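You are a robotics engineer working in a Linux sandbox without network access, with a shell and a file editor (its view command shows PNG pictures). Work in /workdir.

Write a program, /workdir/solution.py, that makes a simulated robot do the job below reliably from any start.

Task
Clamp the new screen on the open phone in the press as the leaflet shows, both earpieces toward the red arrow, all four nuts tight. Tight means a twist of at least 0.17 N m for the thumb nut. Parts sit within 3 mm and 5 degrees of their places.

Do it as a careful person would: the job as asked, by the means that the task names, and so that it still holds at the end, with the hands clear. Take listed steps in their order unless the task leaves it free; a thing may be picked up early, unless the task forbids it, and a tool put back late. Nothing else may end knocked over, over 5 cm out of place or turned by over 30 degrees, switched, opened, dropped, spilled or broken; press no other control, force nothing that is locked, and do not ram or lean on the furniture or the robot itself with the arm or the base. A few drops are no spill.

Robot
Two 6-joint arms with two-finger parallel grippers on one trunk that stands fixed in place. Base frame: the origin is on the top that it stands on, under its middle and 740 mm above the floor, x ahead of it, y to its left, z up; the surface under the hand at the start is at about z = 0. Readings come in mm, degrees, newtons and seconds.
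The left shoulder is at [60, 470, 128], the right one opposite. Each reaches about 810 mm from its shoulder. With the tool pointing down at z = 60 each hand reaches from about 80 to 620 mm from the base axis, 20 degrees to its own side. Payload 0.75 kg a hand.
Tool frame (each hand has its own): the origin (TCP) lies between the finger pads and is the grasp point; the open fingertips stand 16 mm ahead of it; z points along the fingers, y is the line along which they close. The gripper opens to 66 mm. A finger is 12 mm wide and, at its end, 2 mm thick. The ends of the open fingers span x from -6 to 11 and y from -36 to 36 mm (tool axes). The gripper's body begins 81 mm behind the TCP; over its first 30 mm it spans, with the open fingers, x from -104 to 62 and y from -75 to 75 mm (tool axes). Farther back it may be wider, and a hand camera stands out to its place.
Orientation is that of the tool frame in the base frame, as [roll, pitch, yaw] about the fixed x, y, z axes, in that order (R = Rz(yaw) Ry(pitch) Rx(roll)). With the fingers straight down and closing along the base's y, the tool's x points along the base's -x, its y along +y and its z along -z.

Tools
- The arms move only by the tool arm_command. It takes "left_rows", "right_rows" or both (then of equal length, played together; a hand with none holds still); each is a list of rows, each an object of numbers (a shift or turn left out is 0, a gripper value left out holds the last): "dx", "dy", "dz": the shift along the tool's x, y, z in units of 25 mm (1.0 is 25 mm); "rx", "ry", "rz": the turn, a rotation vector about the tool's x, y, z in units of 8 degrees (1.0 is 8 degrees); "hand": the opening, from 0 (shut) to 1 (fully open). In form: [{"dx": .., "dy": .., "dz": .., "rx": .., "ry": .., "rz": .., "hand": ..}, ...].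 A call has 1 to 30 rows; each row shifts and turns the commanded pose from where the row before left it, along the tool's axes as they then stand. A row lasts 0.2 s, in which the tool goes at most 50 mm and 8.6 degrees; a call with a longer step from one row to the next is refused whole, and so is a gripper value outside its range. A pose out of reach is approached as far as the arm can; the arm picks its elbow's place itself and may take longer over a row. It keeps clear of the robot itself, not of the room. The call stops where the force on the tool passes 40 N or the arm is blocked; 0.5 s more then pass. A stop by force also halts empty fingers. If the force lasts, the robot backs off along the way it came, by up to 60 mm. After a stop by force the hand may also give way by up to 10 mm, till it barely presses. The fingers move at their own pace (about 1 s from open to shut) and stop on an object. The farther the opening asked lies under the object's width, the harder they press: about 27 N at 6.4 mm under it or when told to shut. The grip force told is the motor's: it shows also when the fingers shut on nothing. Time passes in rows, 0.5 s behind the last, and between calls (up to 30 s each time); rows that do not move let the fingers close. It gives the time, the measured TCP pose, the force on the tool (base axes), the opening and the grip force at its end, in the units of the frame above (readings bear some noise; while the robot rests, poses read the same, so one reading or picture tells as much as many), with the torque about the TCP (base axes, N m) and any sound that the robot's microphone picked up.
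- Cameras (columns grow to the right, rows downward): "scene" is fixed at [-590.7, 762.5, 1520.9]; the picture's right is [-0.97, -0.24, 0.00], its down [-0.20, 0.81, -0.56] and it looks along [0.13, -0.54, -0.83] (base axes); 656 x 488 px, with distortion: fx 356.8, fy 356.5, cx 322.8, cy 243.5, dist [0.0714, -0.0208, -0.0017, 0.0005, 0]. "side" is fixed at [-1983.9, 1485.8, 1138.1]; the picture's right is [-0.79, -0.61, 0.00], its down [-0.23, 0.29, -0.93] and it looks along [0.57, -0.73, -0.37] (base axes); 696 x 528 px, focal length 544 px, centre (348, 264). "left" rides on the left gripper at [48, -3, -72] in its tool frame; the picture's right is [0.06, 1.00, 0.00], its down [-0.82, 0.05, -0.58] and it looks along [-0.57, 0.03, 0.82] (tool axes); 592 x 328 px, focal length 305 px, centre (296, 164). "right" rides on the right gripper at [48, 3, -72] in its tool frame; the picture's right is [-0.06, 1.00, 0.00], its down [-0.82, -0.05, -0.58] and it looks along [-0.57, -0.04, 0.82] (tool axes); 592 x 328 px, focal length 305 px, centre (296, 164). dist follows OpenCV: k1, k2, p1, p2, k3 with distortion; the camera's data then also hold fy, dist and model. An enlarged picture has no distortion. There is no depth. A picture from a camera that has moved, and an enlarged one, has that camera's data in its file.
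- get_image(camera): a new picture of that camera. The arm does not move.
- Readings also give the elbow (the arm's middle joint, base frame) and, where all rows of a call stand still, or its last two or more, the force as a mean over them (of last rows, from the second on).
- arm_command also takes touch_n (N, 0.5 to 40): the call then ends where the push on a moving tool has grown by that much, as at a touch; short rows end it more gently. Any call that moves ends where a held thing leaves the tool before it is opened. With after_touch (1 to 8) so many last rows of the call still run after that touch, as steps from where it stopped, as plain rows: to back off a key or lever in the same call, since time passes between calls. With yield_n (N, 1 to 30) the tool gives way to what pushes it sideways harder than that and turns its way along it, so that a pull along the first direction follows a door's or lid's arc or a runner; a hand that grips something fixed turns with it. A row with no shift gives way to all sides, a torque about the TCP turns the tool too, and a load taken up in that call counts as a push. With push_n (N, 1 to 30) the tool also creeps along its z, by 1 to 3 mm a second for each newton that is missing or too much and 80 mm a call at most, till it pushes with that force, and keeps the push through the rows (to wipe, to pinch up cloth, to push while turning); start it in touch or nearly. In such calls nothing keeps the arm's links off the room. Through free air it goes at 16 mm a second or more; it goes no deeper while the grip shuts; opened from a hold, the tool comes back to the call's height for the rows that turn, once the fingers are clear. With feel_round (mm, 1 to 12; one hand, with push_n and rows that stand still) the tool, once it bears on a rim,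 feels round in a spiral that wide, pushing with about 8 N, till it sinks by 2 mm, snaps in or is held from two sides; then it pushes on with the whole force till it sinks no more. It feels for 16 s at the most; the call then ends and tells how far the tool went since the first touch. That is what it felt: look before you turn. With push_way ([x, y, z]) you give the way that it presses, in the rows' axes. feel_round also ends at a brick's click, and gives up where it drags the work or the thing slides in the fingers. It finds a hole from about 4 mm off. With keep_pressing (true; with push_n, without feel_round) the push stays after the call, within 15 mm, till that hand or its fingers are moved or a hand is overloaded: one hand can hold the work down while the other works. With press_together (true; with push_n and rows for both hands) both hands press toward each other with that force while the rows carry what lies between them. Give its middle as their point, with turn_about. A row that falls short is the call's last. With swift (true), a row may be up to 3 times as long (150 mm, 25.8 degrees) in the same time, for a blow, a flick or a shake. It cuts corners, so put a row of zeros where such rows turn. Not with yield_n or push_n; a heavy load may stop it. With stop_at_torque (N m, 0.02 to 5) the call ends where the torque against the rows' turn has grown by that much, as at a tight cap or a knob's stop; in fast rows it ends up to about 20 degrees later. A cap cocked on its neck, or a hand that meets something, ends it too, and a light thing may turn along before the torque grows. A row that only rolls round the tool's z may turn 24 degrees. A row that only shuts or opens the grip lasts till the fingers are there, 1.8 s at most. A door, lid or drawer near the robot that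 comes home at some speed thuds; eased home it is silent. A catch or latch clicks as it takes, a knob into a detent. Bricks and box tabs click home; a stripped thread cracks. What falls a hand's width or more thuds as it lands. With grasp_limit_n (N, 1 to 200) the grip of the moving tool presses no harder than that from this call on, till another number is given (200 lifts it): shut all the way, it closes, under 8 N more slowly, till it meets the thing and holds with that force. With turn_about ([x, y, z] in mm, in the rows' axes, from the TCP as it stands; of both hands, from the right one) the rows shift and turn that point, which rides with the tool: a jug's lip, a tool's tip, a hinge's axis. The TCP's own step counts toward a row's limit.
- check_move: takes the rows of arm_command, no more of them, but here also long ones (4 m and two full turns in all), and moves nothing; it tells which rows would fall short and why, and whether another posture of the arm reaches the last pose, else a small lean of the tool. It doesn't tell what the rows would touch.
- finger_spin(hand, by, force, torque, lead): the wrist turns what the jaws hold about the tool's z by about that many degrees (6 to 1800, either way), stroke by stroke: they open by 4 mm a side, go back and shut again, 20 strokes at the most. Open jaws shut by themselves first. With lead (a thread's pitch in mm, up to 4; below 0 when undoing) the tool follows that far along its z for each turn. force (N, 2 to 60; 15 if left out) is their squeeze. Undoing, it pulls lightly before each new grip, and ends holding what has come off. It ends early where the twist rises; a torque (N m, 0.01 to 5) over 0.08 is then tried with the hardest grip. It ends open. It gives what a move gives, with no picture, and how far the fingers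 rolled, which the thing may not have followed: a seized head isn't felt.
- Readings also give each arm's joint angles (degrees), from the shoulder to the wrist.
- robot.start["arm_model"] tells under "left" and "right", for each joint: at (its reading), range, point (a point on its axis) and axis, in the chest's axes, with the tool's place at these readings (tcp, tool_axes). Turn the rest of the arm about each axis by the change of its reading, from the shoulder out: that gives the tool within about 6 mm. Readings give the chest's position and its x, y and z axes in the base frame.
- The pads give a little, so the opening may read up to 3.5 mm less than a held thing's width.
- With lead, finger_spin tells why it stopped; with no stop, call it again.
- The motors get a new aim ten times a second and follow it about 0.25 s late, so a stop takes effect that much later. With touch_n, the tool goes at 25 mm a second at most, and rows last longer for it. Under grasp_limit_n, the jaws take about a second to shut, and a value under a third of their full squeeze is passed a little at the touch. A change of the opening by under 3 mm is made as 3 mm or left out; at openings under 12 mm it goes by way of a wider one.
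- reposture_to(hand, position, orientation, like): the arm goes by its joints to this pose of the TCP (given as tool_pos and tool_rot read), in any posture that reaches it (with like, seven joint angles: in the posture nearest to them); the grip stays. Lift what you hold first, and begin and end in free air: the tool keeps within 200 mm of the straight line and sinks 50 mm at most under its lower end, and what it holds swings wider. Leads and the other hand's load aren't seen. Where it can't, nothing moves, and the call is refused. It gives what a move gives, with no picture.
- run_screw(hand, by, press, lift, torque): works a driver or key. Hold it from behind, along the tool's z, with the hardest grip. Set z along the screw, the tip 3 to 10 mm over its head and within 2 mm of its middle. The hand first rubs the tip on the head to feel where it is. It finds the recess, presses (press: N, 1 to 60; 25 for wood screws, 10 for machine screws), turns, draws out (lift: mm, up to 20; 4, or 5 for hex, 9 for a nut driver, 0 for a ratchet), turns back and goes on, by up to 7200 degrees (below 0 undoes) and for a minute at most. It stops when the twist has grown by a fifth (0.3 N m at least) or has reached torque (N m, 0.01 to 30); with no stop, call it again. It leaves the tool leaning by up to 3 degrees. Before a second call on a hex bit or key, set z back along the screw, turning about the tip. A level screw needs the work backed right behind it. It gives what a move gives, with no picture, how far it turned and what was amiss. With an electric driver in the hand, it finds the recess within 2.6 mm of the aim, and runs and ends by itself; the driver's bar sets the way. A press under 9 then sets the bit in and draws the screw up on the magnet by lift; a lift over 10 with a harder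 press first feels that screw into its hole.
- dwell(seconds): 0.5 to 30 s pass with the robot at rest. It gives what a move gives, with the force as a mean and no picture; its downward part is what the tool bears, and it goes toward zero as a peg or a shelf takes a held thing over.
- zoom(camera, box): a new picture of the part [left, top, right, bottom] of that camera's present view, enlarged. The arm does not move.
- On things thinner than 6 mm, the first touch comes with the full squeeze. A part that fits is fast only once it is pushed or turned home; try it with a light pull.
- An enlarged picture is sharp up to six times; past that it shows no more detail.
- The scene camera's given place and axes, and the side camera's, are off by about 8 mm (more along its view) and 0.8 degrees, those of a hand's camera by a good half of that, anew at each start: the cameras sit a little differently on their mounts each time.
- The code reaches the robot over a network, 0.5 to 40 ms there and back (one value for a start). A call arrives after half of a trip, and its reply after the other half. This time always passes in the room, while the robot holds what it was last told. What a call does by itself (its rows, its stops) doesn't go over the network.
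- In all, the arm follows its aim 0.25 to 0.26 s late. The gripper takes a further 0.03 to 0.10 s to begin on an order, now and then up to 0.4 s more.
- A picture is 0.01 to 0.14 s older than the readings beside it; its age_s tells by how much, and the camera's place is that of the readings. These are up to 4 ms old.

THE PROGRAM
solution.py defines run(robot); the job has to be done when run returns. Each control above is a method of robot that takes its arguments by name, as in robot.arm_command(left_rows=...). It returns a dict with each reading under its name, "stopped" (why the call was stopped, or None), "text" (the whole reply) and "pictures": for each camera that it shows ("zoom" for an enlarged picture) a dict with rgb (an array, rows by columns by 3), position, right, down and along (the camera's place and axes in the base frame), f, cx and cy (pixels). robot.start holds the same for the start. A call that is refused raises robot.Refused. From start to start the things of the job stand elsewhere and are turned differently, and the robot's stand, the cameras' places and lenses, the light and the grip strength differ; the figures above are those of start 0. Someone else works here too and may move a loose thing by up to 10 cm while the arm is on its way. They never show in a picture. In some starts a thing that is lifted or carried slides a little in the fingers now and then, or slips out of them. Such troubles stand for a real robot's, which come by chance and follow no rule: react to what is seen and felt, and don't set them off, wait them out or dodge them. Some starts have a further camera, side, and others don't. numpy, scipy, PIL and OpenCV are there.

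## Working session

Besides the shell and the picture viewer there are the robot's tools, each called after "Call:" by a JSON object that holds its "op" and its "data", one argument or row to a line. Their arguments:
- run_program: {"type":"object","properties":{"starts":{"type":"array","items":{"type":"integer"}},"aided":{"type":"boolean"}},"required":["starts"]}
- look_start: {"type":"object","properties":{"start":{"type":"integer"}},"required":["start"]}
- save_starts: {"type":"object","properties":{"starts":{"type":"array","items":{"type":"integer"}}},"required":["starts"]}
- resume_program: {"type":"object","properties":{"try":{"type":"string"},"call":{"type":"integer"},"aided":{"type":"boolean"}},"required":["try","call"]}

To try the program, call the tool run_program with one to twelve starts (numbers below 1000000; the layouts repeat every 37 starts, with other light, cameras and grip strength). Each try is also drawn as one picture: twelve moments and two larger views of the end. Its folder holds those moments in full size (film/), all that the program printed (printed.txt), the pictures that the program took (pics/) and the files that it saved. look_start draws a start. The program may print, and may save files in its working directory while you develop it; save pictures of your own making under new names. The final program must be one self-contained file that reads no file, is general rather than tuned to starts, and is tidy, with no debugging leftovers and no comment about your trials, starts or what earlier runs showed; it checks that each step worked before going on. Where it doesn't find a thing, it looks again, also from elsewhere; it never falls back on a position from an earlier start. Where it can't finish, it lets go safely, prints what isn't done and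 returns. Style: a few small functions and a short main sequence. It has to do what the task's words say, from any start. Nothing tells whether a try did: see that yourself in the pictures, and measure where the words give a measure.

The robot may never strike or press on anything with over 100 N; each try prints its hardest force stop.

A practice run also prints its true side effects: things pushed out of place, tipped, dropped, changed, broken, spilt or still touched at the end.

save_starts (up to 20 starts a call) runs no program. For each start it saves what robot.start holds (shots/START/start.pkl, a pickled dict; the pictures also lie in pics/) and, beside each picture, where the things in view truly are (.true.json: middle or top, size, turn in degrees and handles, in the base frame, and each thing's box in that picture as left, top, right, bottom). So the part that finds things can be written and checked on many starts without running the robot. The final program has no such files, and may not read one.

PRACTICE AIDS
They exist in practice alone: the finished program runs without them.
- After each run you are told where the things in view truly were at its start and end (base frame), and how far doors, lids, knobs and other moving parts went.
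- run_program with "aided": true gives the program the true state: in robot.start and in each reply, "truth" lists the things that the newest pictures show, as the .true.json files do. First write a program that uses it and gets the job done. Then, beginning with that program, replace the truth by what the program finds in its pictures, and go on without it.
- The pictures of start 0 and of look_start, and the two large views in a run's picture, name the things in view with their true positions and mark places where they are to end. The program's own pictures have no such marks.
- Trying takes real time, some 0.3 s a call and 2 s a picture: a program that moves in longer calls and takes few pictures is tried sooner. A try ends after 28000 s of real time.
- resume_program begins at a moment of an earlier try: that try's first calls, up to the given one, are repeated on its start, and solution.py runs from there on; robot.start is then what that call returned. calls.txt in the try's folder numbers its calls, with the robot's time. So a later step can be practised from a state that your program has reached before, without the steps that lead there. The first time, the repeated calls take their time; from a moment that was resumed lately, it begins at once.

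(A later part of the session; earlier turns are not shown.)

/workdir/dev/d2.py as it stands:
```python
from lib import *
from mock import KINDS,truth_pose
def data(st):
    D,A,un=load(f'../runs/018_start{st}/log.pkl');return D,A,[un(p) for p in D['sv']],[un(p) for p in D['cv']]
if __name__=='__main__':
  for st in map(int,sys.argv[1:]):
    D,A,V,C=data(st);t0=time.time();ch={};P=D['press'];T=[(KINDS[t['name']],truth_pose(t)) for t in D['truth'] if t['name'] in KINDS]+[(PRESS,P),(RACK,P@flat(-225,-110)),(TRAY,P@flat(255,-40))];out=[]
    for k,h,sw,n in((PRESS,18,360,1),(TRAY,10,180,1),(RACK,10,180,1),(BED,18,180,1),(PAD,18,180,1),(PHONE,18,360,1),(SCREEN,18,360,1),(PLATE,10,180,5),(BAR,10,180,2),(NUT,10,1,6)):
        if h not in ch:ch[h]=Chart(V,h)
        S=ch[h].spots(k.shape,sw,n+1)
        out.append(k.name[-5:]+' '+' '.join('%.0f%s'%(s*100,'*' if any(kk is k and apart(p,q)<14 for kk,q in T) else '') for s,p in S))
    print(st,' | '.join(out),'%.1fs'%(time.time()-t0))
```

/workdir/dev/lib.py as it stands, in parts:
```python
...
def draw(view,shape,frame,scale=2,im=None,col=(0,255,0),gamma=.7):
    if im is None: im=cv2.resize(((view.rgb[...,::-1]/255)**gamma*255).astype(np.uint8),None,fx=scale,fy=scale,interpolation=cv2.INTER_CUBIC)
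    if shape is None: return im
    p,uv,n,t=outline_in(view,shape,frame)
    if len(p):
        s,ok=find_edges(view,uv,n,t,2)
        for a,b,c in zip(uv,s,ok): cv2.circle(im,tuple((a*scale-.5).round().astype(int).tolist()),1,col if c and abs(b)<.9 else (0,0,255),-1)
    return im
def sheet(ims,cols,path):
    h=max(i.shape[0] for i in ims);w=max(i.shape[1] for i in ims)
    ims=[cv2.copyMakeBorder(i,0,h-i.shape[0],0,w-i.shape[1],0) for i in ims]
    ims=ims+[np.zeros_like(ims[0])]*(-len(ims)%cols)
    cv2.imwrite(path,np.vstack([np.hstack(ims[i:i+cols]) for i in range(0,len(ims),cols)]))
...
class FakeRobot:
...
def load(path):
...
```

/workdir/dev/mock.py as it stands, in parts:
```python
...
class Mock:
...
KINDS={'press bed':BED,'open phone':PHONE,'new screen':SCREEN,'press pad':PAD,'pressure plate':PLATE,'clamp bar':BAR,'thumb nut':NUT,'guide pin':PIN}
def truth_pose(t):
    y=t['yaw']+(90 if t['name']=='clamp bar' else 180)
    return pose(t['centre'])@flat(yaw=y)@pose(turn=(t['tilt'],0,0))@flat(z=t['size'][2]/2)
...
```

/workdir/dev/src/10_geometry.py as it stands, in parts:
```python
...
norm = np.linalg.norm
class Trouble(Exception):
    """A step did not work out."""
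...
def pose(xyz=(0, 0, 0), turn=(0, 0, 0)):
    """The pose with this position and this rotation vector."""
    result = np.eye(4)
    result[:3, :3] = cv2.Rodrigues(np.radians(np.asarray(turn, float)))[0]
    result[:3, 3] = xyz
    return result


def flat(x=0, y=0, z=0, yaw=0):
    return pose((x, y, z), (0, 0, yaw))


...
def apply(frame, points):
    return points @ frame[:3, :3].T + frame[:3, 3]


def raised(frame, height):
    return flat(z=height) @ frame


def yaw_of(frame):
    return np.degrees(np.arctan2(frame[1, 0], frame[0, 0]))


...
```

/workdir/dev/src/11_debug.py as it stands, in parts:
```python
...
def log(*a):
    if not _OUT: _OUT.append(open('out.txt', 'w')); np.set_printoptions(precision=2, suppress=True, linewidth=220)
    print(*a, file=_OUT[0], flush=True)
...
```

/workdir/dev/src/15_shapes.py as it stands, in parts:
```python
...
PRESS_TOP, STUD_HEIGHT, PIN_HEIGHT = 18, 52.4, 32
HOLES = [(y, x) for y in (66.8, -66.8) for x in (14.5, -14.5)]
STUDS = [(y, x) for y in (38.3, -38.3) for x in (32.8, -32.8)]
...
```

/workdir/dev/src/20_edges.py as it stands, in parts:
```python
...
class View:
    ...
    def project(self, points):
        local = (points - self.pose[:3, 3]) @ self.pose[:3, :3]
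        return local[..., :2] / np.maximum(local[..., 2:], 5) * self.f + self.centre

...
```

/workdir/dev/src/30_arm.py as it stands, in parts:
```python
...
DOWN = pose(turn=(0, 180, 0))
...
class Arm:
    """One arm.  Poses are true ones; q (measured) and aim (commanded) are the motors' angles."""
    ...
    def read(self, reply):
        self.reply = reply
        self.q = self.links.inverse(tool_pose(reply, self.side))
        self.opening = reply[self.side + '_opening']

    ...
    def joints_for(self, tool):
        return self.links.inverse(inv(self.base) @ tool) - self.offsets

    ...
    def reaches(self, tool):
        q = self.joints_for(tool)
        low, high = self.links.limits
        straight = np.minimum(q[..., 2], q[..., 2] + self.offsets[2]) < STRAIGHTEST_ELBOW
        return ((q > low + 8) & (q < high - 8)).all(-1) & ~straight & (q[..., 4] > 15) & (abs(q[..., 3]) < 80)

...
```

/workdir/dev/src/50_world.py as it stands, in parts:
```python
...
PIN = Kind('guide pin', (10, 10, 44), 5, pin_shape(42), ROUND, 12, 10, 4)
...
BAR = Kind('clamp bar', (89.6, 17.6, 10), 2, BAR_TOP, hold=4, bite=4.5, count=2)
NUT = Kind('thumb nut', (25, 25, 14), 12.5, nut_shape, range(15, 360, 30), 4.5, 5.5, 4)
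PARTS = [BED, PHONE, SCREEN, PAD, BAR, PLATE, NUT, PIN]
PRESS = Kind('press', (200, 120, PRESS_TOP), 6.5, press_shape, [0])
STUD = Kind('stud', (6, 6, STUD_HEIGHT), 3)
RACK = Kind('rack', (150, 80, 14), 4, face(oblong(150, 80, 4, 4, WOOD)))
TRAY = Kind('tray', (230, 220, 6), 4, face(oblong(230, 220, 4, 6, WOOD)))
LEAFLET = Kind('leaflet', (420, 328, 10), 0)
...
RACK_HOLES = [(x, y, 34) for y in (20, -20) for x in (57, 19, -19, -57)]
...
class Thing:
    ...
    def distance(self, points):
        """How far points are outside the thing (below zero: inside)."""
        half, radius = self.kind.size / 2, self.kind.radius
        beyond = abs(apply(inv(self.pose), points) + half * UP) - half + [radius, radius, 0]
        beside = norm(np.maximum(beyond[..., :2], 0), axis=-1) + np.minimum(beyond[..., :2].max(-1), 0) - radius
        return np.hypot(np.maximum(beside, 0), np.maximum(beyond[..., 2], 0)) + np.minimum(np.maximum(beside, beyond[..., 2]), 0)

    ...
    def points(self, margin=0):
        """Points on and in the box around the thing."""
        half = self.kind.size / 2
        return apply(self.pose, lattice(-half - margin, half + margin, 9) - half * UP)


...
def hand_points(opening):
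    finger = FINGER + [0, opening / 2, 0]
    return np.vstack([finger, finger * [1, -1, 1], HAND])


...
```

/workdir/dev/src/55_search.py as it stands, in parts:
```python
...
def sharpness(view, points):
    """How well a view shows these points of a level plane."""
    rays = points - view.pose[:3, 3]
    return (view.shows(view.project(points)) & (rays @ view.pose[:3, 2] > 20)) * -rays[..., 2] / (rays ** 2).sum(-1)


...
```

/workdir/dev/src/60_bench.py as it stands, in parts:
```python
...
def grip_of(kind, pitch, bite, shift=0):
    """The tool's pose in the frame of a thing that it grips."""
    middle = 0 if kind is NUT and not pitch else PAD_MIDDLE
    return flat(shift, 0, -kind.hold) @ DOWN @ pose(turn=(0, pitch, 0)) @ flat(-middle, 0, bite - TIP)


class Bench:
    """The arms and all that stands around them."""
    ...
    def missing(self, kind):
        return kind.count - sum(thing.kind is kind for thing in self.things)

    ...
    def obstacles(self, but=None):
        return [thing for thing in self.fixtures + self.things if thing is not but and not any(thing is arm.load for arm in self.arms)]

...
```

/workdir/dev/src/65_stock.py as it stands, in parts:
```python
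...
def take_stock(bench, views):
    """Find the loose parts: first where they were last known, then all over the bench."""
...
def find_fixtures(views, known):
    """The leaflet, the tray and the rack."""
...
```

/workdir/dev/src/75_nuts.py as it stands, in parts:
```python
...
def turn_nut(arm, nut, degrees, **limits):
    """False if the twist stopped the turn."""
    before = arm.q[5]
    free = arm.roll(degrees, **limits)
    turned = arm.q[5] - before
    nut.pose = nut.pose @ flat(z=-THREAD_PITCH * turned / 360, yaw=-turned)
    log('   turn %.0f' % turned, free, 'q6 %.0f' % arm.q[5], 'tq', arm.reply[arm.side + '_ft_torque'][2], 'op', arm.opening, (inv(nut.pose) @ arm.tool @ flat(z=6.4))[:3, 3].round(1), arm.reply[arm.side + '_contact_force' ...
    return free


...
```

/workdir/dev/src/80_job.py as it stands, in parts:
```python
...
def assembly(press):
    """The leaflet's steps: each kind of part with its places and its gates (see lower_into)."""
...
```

```bash
cd /workdir/dev; cat > d6.py <<'EOF'
from d2 import *
import lib
def mk(st):
    run='018' if os.path.exists(f'../runs/018_start{st}') else '016'
    D,A,un=load(f'../runs/{run}_start{st}/log.pkl');V=[un(p) for p in D['sv']];b=Bench(FakeRobot(D['start']));b.arms=[A['right'],A['left']];P=b.press=D['press']
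    for a in b.arms: x,y,_=a.links.shoulder; a.home=flat(x+260,y,230)@DOWN
    fx=[Thing(PRESS,P)]+[Thing(STUD,P@flat(*at,STUD_HEIGHT)) for at in STUDS]
    T=[(KINDS[t['name']],truth_pose(t)) for t in D.get('truth',D['start']['truth']) if t['name'] in KINDS];return b,V,T,D,un,fx
def stocked(st):
    b,V,T,D,un,fx=mk(st);fx+=find_fixtures(V,fx);b.fixtures+=fx
    b.hints=[Thing(PIN,fx[-1].pose@flat(*at)) for at in RACK_HOLES]+[Thing(PIN,b.press@flat(*at,PIN_HEIGHT)) for at in HOLES]
    take_stock(b,V);return b,V,T,D,un
if __name__=='__main__':
  for st in map(int,sys.argv[1:]):
    L=[];lib.log=lambda *a:L.append(a)
    t0=time.time();b,V,T,D,un=stocked(st)
    pickle.dump(([(t.kind.name,t.pose) for t in b.things],[(t.kind.name,t.pose) for t in b.fixtures[8:]]),open(f'/tmp/stock{st}.pkl','wb'))
    err=[(t.kind.name[-4:],round(min([norm(Thing(k,q).middle-t.middle) for k,q in T if k is t.kind] or [-1]))) for t in b.things if t.kind is not PIN]
    print('==',st,'%.0fs'%(time.time()-t0),[float(a[3]) for a in L if 'fixture' in a[0]],'missing',[k.name for k in PARTS if b.missing(k)],[e for e in err if e[1]>4],flush=True)
EOF
export OMP_NUM_THREADS=1; (python3 d6.py 0 1 2 3 4 5 6 7 8 9 > /tmp/o1 2>&1 &  python3 d6.py 10 11 12 13 14 15 16 17 18 19 > /tmp/o2 2>&1; wait); cat /tmp/o1 /tmp/o2
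```

```text
== 0 14s [0.72, 0.64, 0.83] missing [] [(' nut', 6)]
== 1 12s [0.63, 0.72, 0.91] missing [] [('bed', 5)]
== 2 16s [0.76, 0.63, 0.89] missing [] [('reen', 5), ('pad', 5), (' nut', 5), (' nut', 6)]
== 3 14s [0.72, 0.68, 0.85] missing [] []
== 4 16s [0.63, 0.65, 0.86] missing [] [('bed', 11), ('hone', 11), ('reen', 11), ('pad', 11), (' bar', 9), (' bar', 10), ('late', 11), (' nut', 10), (' nut', 9), (' nut', 11), (' nut', 11)]
== 5 15s [0.64, 0.59, 0.88] missing [] []
== 6 14s [0.66, 0.61, 0.89] missing [] [('bed', 5), ('hone', 5), (' bar', 6), (' bar', 5), ('late', 5), (' nut', 5), (' nut', 5)]
== 7 14s [0.77, 0.7, 0.88] missing [] [('bed', 5), ('hone', 5), ('reen', 5), ('pad', 7), (' bar', 6), (' bar', 9), (' nut', 6), (' nut', 5), (' nut', 5), (' nut', 7)]
== 8 15s [0.6, 0.61, 0.88] missing [] [('bed', 6), ('hone', 7), ('reen', 6), ('pad', 6), (' bar', 7), (' bar', 7), ('late', 8), (' nut', 307), (' nut', 7), (' nut', 347), (' nut', 7)]
== 9 15s [0.73, 0.64, 0.91] missing [] []
== 10 14s [0.8, 0.58, 0.87] missing [] [(' bar', 9), ('late', 6), (' nut', 5), (' nut', 5), (' nut', 6), (' nut', 7)]
== 11 15s [0.69, 0.69, 0.87] missing [] [('bed', 5), ('hone', 5), ('reen', 6), ('pad', 5), (' bar', 7), (' bar', 7), ('late', 7), (' nut', 7), (' nut', 7), (' nut', 7), (' nut', 6)]
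== 12 15s [0.69, 0.62, 0.92] missing [] [('bed', 5), (' nut', 119), (' nut', 221)]
== 13 15s [0.73, 0.66, 0.88] missing [] [(' nut', 5)]
== 14 16s [0.55, 0.55, 0.88] missing [] [('bed', 11), ('hone', 10), ('reen', 10), ('pad', 10), (' bar', 10), (' bar', 8), ('late', 9), (' nut', 286), (' nut', 210), (' nut', 468), (' nut', 10)]
== 15 15s [0.7, 0.47, 0.88] missing [] []
== 16 15s [0.68, 0.53, 0.91] missing [] []
== 17 15s [0.62, 0.71, 0.95] missing [] [('pad', 5), (' bar', 7), ('late', 6), (' nut', 6), (' nut', 7), (' nut', 7), (' nut', 5)]
== 18 15s [0.6, 0.53, 0.9] missing [] [(' bar', 6), ('late', 7), (' nut', 5), (' nut', 6), (' nut', 5)]
== 19 15s [0.73, 0.77, 0.89] missing [] []
```

```bash
cd /workdir/dev; cat > mk.py <<'EOF'
# dry run against the kinematic mock, with vision stubbed out
from d6 import *
import lib, mock
from mock import Mock
class M(Mock):
    Refused=KeyError
    def dwell(s,seconds):s.r['clock']+=seconds;return s.rep()
    def arm_command(s,**k):
        r=Mock.arm_command(s,**k)
        for h in('left','right'): r[h+'_ft_torque']=[0,0,.3]
        return r
    def rep(s):
        for h in('left','right'): s.r[h+'_ft_torque']=[0,0,.3]
        return Mock.rep(s)
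K={k.name:k for k in PARTS+[PRESS,STUD,RACK,TRAY,LEAFLET]}
def world(st):
    b,V,T,D,un,fx=mk(st);th,fx=pickle.load(open(f'/tmp/stock{st}.pkl','rb'))
    b.things=[Thing(K[n],p) for n,p in th];b.fixtures+=[Thing(K[n],p) for n,p in fx]
    m=b.robot=M(D['start'])
    for a in b.arms: a.robot=m;a.read(m.rep());a.aim=a.q
    return b
lib.refit=lambda *a:True;lib.identify=lambda *a:True;lib.check_grip=lambda *a:None;lib.refit_hold=lambda *a:0
Arm.aim_for=lambda s,q,w:q;Arm.close_up=lambda s,p:None
if __name__=='__main__':
  for st in map(int,sys.argv[1:]):
    L=[];lib.log=lambda *a:L.append(a);b=world(st);t0=time.time();out=[]
    try:
        *stack,nuts=assembly(b.press)
        for step,fn in [(s,install) for s in stack]+[(nuts,clamp)]:
            for i in range(14):
                n=len(L);t1=time.time();r=fn(b,*step)
                for a in L[n:]:
                    if a[0] in('PICK','ASIDE'):out.append('%s%s:%s'%('' if a[0]=='PICK' else 'ASIDE ',a[1][-4:],a[2][0]))
                    if a[0]=='  grip' and (abs(a[1][4])>1 or abs(a[1][3])>1):out[-1]+='(p%d)'%norm(a[1][3:5])
                    if 'rooms' in a[0] and max(a[1])<8:out.append('room%d'%max(a[1]))
                if time.time()-t1>8:out.append('%ds'%(time.time()-t1))
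                if r:break
            else: raise Trouble('endless')
    except Trouble as e: out.append('TROUBLE '+str(e))
    print('==',st,'%.0fs'%(time.time()-t0),' '.join(out),flush=True)
EOF
export OMP_NUM_THREADS=1; (timeout 570 python3 mk.py 0 1 2 3 4 5 6 7 8 9 > /tmp/o1 2>&1 &  timeout 570 python3 mk.py 10 11 12 13 14 15 16 17 18 19 > /tmp/o2 2>&1; wait); cat /tmp/o1 /tmp/o2
```

```text
== 0 7s  pin:r  pin:r  pin:r  pin:r bed:l hone:l reen:l pad:l late:r  bar:r  bar:r  nut:r  nut:r  nut:r ASIDE  nut:r(p9)  nut:r
== 1 14s  pin:r  pin:r  pin:r(p25)  pin:r(p25) bed:l hone:l reen:l pad:l late:r(p8)  bar:r  bar:r(p32)  nut:r ASIDE  nut:l(p8)  nut:l ASIDE  nut:r  nut:l ASIDE  nut:r ASIDE  nut:r ASIDE  nut:r ASIDE  nut:r ASIDE  nut:r ASIDE  nut:r ASIDE  nut:r ASIDE  nut:r ASIDE  nut:r TROUBLE endless
== 2 13s  pin:r  pin:r  pin:r  pin:r bed:l(p16) hone:l(p25) reen:l(p25) pad:l(p25) late:r  bar:r  bar:r  nut:r  nut:r  nut:r  nut:r
== 3 19s  pin:r  pin:r  pin:r(p25)  pin:r(p25) bed:l hone:l reen:l pad:l ASIDE  nut:l late:l  bar:r  bar:r(p32)  nut:l  nut:r ASIDE  nut:r  nut:l ASIDE  nut:r ASIDE  nut:l ASIDE  nut:l ASIDE  nut:l ASIDE  nut:l ASIDE  nut:l ASIDE  nut:l ASIDE  nut:l ASIDE  nut:l ASIDE  nut:l TROUBLE endless
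== 4 12s  pin:r  pin:r  pin:r(p8)  pin:r(p17) bed:l hone:l reen:l pad:l late:r  bar:r  bar:r(p16)  nut:l  nut:l  nut:r ASIDE  nut:r  nut:l
== 5 30s  pin:r  pin:r  pin:r  pin:r bed:l hone:l reen:l pad:l late:r  bar:r  bar:r  nut:r  nut:r  nut:r ASIDE  nut:r(p34) 20s  nut:r
== 6 10s  pin:r  pin:r  pin:r  pin:r bed:l hone:l reen:l pad:l late:r  bar:l  bar:r(p8)  nut:r  nut:r  nut:r  nut:r
== 7 17s  pin:r  pin:r  pin:r(p25)  pin:r(p25) bed:l hone:l reen:l pad:l late:l  bar:r  bar:r(p50)  nut:r ASIDE  nut:l(p12)  nut:l ASIDE  nut:r  nut:l ASIDE  nut:r ASIDE  nut:l ASIDE  nut:l ASIDE  nut:l ASIDE  nut:l ASIDE  nut:l ASIDE  nut:l ASIDE  nut:l ASIDE  nut:l TROUBLE endless
== 8 16s  pin:r  pin:r  pin:r  pin:r(p8) bed:l(p16) hone:l(p25) reen:l(p25) pad:l(p25) late:r  bar:r  bar:r  nut:r  nut:r  nut:r ASIDE  nut:r(p16) TROUBLE a nut is out of reach
== 9 9s  pin:r  pin:r  pin:r  pin:r bed:l hone:l reen:l pad:l late:l room2  bar:r(p37) ASIDE  nut:r  bar:r  nut:r  nut:r  nut:r  nut:r
== 10 7s  pin:r  pin:r  pin:r  pin:r bed:l hone:l reen:l pad:l ASIDE  nut:r late:r  bar:l  bar:r  nut:r  nut:r  nut:r  nut:r
== 11 56s  pin:r  pin:r  pin:r  pin:r bed:l hone:l reen:l pad:l late:r  bar:r ASIDE  nut:r 24s TROUBLE the clamp bar cannot be gripped
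== 12 11s  pin:r  pin:r  pin:r  pin:r bed:l hone:l reen:l pad:l late:r  bar:r  bar:r  nut:r  nut:r  nut:r  nut:r
== 13 13s  pin:r  pin:r  pin:r  pin:r bed:l(p16) hone:l(p25) reen:l(p25) pad:l(p25) ASIDE  nut:r late:r  bar:r  bar:r  nut:r  nut:r  nut:r  nut:r
== 14 11s  pin:r  pin:r  pin:r  pin:r bed:l hone:l reen:l pad:l ASIDE  nut:r late:r  bar:l ASIDE  nut:r room7  bar:r  nut:r  nut:l  nut:r  nut:r
== 15 6s  pin:r  pin:r  pin:r  pin:r bed:l hone:l reen:l pad:l late:r(p8)  bar:r  bar:r  nut:l  nut:r  nut:r  nut:r
== 16 23s  pin:r  pin:r  pin:r  pin:r bed:l hone:l reen:l pad:l late:r  bar:l 9s  bar:r  nut:l  nut:r  nut:r ASIDE  nut:l(p8)  nut:l
== 17 14s  pin:r  pin:r  pin:r(p8)  pin:r(p8) bed:l hone:l reen:l pad:l late:r  bar:l  bar:r(p50)  nut:r  nut:r  nut:r ASIDE  nut:r  nut:l
== 18 11s  pin:r  pin:r  pin:r(p8)  pin:r(p8) bed:l hone:l reen:l pad:l late:r  bar:r  bar:r(p8)  nut:l  nut:r  nut:r ASIDE  nut:r  nut:l
== 19 19s  pin:r  pin:r  pin:r  pin:r bed:l(p16) hone:l(p25) reen:l(p25) pad:l(p25) late:r  bar:r  bar:r  nut:r  nut:r  nut:r ASIDE  nut:r(p9)  nut:r
```

```bash
cd /workdir/dev; cat > f1.py <<'EOF'
from mk import *
for st in range(20):
    b=world(st);o=[]
    for at in STUDS:
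        P=b.press@flat(*at,STUD_HEIGHT+11);r=[]
        for a in b.arms:
            T=P@NUT.turns@grip_of(NUT,0,NUT.bite);q=a.joints_for(raised(T,13))[0];r.append('%s%d/%d'%(a.side[0],q[2],q[2]+a.offsets[2]))
        o.append(' '.join(r))
    print(st,b.press[:2,3].round(),round(yaw_of(b.press)),' | '.join(o))
b=world(1);print(b.arms[0].links.limits,b.arms[0].links.upper,b.arms[0].links.fore,b.arms[0].links.hand,b.arms[0].links.shoulder,b.arms[1].links.shoulder,b.arms[0].links.crank)
EOF
python3 f1.py
```

```text
0 [217. -55.] 90 r79/79 l67/67 | r71/72 l59/59 | r99/99 l19/19 | r93/93 l11/11
1 [367.  44.] 91 r11/11 l78/78 | r11/11 l63/63 | r47/47 l52/52 | r11/11 l26/26
2 [368. -53.] 91 r55/56 l41/41 | r32/32 l10/11 | r79/79 l10/11 | r64/65 l10/11
3 [369.  44.] 90 r11/11 l78/77 | r11/11 l63/62 | r47/46 l52/52 | r11/11 l24/23
4 [258.  45.] 90 r22/23 l94/93 | r10/11 l85/85 | r67/68 l72/72 | r57/57 l62/62
5 [220. -56.] 90 r79/79 l68/67 | r72/72 l59/59 | r99/100 l20/20 | r93/93 l11/11
6 [218. -60.] 90 r81/81 l66/66 | r74/74 l58/58 | r101/101 l10/11 | r94/94 l10/11
7 [368.  40.] 89 r11/11 l76/76 | r11/11 l61/61 | r49/48 l50/50 | r11/11 l17/17
8 [375. -53.] 90 r54/53 l39/38 | r28/27 l11/11 | r79/78 l11/11 | r64/63 l11/11
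9 [215.  -5.] 90 r63/63 l85/85 | r54/54 l78/78 | r87/88 l58/58 | r81/81 l49/49
10 [271. -54.] 90 r73/73 l62/63 | r63/63 l51/51 | r94/94 l11/11 | r85/85 l11/11
11 [211. -56.] 90 r80/80 l69/69 | r74/74 l61/61 | r101/101 l25/25 | r94/94 l11/11
12 [218.  -5.] 91 r61/61 l83/83 | r52/51 l77/77 | r86/86 l56/56 | r79/79 l47/47
13 [369. -59.] 90 r58/57 l37/37 | r36/36 l11/11 | r81/81 l11/11 | r67/67 l11/11
14 [228.  -5.] 90 r61/61 l83/83 | r52/52 l76/76 | r86/86 l57/56 | r79/79 l46/46
15 [171. -56.] 90 r84/83 l72/72 | r79/79 l67/67 | r104/103 l35/35 | r99/99 l18/18
16 [218.  -5.] 90 r62/62 l85/84 | r53/53 l78/77 | r87/87 l58/58 | r80/80 l48/48
17 [214.  41.] 90 r40/40 l97/97 | r23/22 l91/91 | r75/74 l76/76 | r67/67 l69/69
18 [216.  44.] 90 r33/33 l96/97 | r10/11 l90/90 | r71/71 l75/75 | r63/64 l67/68
19 [364. -55.] 90 r57/57 l43/42 | r36/36 l11/11 | r81/81 l11/11 | r67/67 l11/11
[[-175. -104.    2. -175. -105. -175.]
 [ 175.   70.  178.  175.  126.  175.]] 305.9189108244209 300.0500124979167 199.7190526714965 [  60. -470.  128.] [ 60. 470. 128.] 11.226564662189245
```

```bash
cd /workdir/dev; cat > top.py <<'EOF'
import cv2,numpy as np
def top(things,path=None,S=1.0,box=(-20,560,-560,440)):
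    x0,x1,y0,y1=box;im=np.full((int((x1-x0)*S),int((y1-y0)*S),3),255,np.uint8)
    px=lambda p:np.c_[(y1-p[:,1])*S,(x1-p[:,0])*S].round().astype(np.int32)
    for t in things:
        if t.kind.name=='table':continue
        c={'thumb nut':(0,0,0),'clamp bar':(0,180,220),'guide pin':(200,0,200)}.get(t.kind.name,(160,100,50))
        P=t.points()
        if t.kind.radius*2>=t.kind.size[0]-.1:
            a=np.radians(np.arange(0,360,15));L=np.array([[t.kind.radius*np.cos(b),t.kind.radius*np.sin(b),z] for b in a for z in(0,-t.kind.size[2])]);P=L@t.pose[:3,:3].T+t.pose[:3,3]
        cv2.polylines(im,[cv2.convexHull(px(P))],True,c,1)
    if path:cv2.imwrite(path,im)
    return im
EOF
cat > f2.py <<'EOF'
from mk import *
from top import top
sheet([cv2.putText(top(world(s).obstacles(),S=.62,box=(-20,480,-520,120)),str(s),(5,20),0,.6,(0,0,255)) for s in range(20)],4,'/tmp/a.png')
EOF
python3 f2.py
```

```text
(no output)
```

View /tmp/a.png

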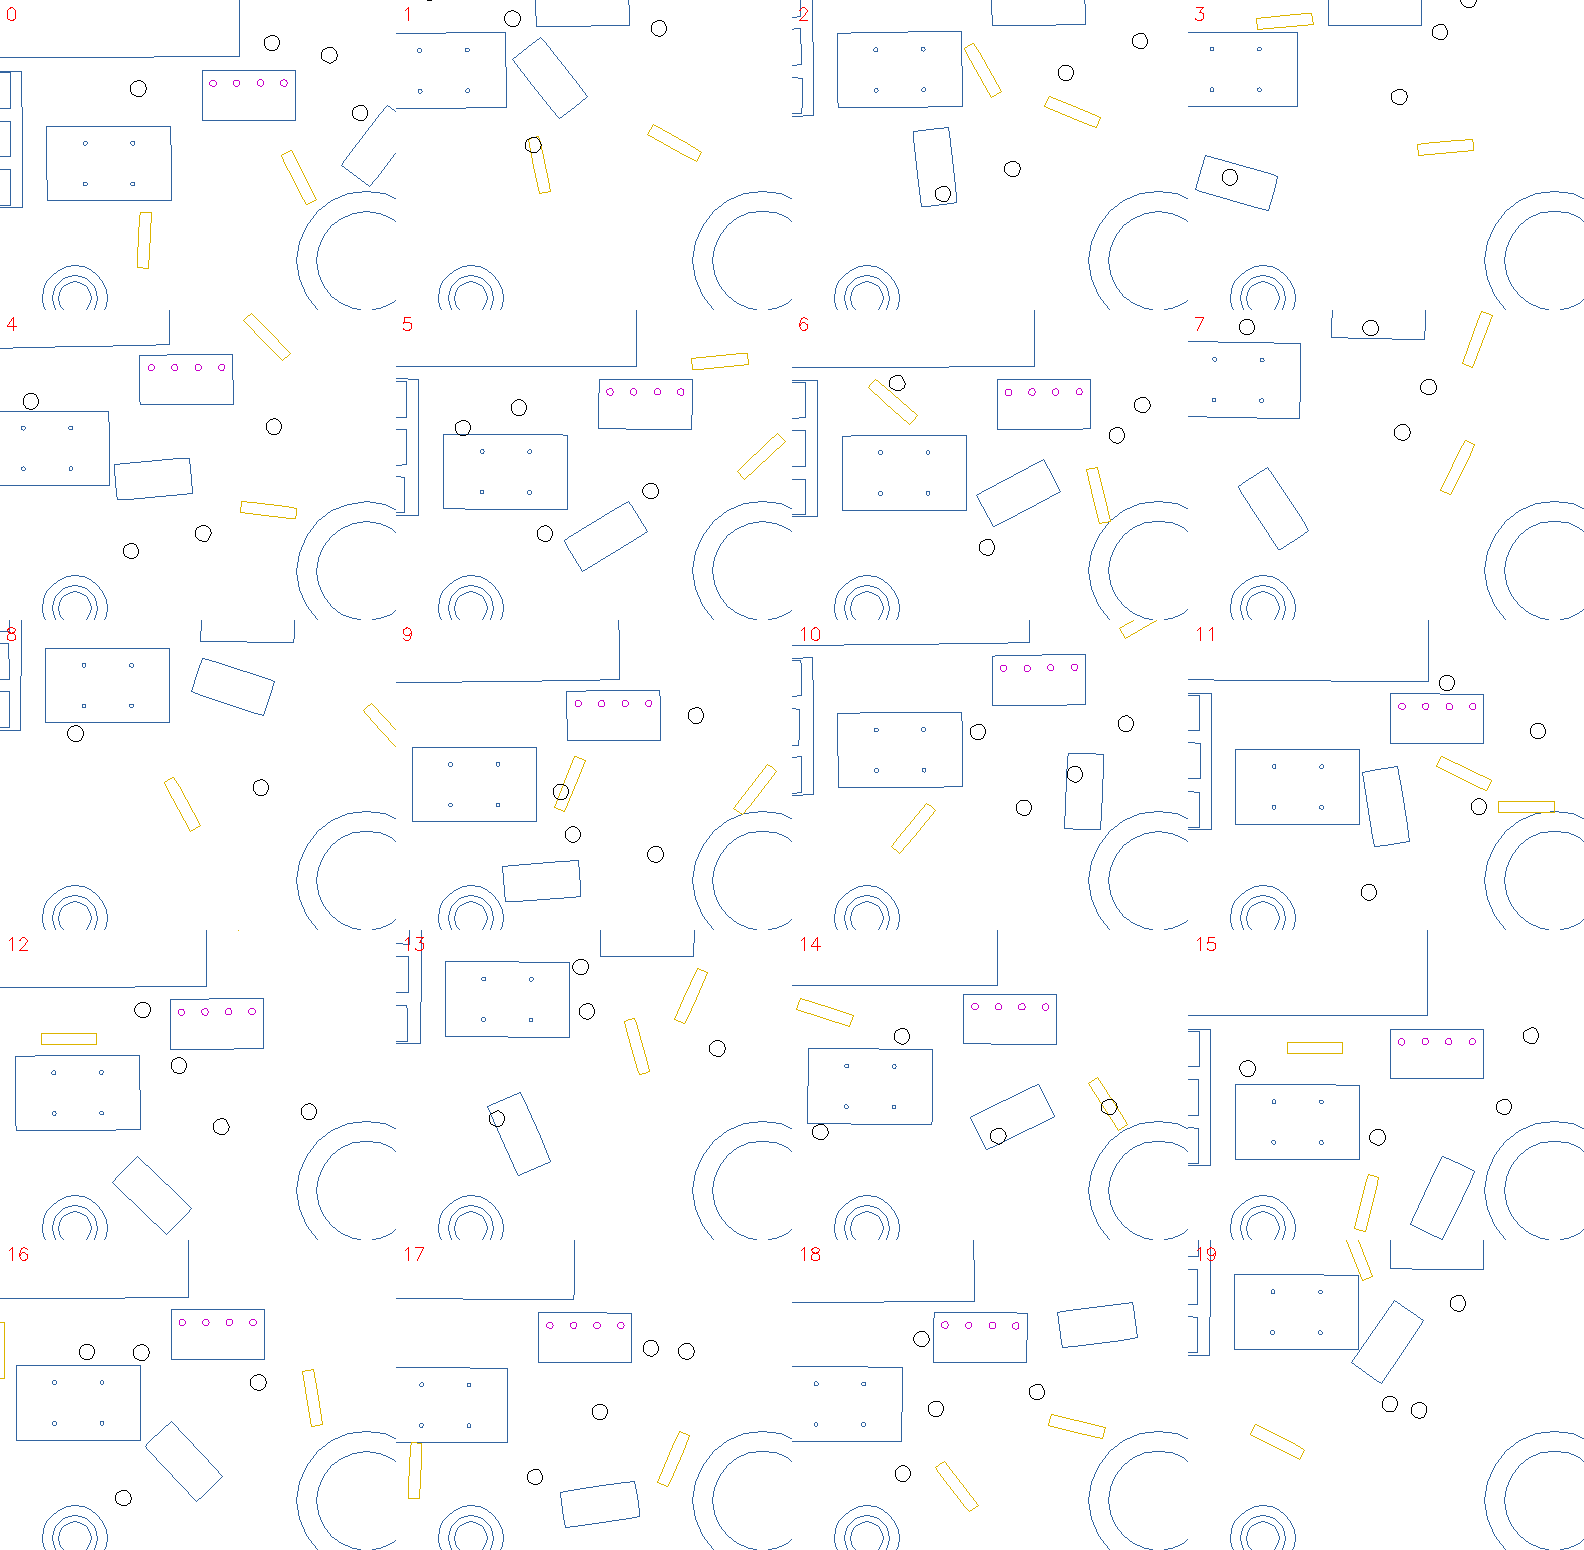

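```bash
cd /workdir/dev; cat > f3.py <<'EOF'
from mk import *
b,V,T,D,un,fx=mk(11);w=world(11)
bar=[t for t in w.things if t.kind is BAR];bar=min(bar,key=lambda t:t.pose[1,3]);print(bar.pose)
ims=[]
for v in sorted(V,key=lambda v:-sharpness(v,np.array([[120,-470,10.]]))[0])[:2]:
    im=draw(v,None,None,scale=2.5,gamma=.55)
    for r,z,c in((112,0,(0,255,0)),(112,20,(0,255,255)),(80,20,(0,0,255))):
        P=np.array([[60+r*np.cos(a),-470+r*np.sin(a),z] for a in np.radians(np.arange(-90,150,4))])
        for p in v.project(P):cv2.circle(im,tuple((p*2.5).astype(int).tolist()),2,c,-1)
    ims.append(im)
sheet(ims,1,'/tmp/a.png')
EOF
python3 f3.py
```

```text
[[   0.     -1.     -0.    179.07]
 [   1.      0.     -0.   -425.12]
 [   0.     -0.      1.      9.59]
 [   0.      0.      0.      1.  ]]
```

View /tmp/a.png

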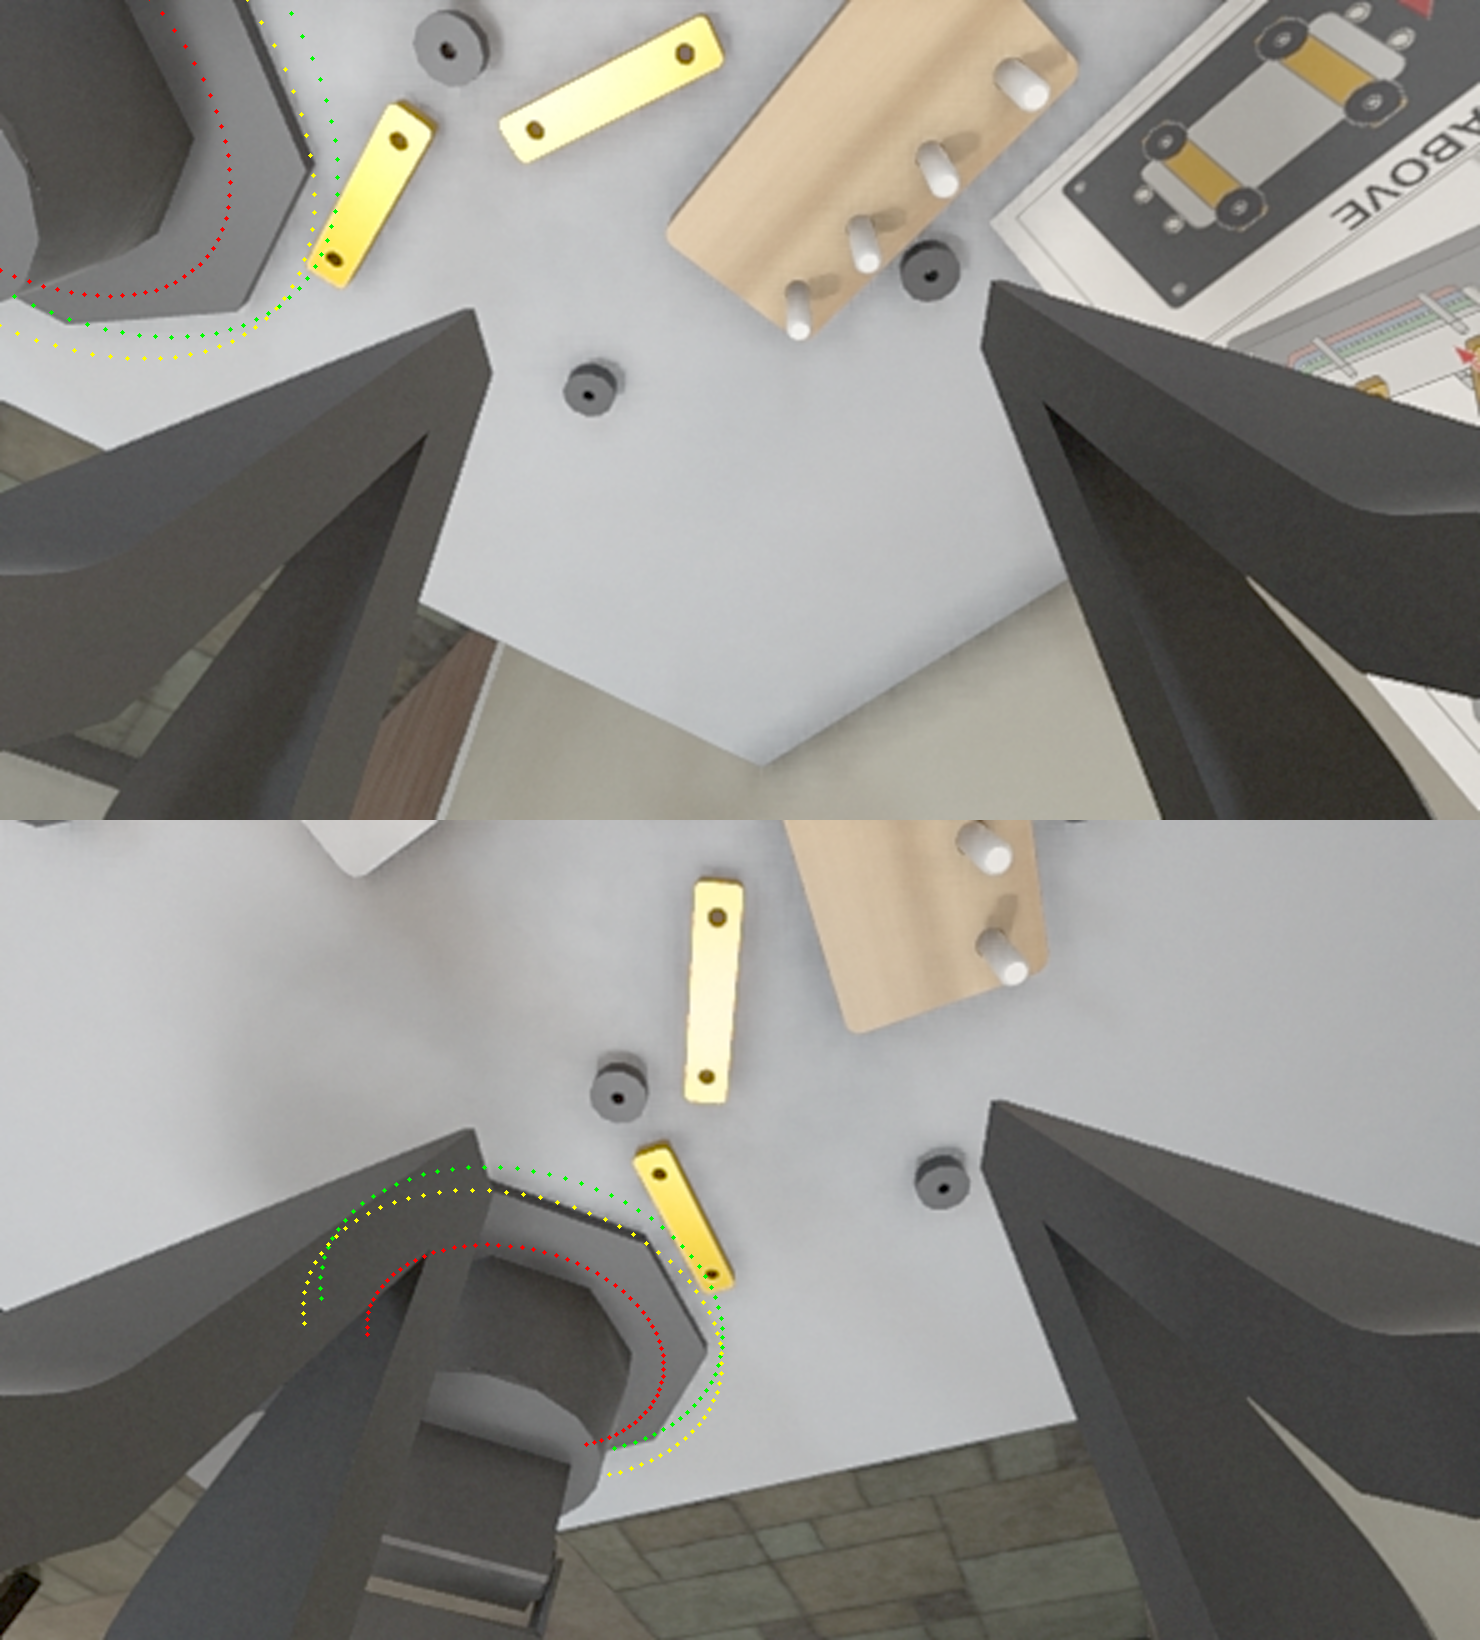

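```bash
cd /workdir/dev; cat > f4.py <<'EOF'
from mk import *
b=world(11);bar=min([t for t in b.things if t.kind is BAR],key=lambda t:t.pose[1,3]);arm=b.arms[0]
obs=[o for o in b.obstacles(bar) if o.kind is not NUT]
for shift in(-34,-24,0,24,34):
  for pitch in (0,-16,16,-32,32,-45,45):
    for turn in BAR.turns:
        T=bar.pose@turn@grip_of(BAR,pitch,BAR.bite,shift);P=apply(T,hand_points(25));d=[o.distance(P).min() for o in obs];i=np.argmin(d)
        if d[i]>-12:print(shift,pitch,round(yaw_of(turn)),T[:3,3].round(),arm.joints_for(T).round(),arm.reaches(T),round(d[i],1),obs[i].kind.name,obs[i].kind.size)
EOF
python3 f4.py
```

```text
-34 -45 180 [ 179. -384.   15.] [ 62.   9. 141. -20.  71. 165.] True -4.1 post [160. 160. 170.]
0 45 0 [ 179. -416.   13.] [ 59.   6. 147. -23.  67. -15.] True -8.8 table [4000. 4000.  100.]
24 32 0 [ 179. -394.   15.] [ 57.  -3. 148. -19.  62. -21.] True -6.6 post [160. 160. 170.]
24 45 0 [ 179. -392.   13.] [ 62.   9. 142. -21.  70. -15.] True -8.8 table [4000. 4000.  100.]
34 32 0 [ 179. -384.   15.] [ 58.  -1. 146. -18.  62. -20.] True -1.6 table [4000. 4000.  100.]
34 45 0 [ 179. -382.   13.] [ 63.  10. 141. -20.  70. -14.] True -8.8 table [4000. 4000.  100.]
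```

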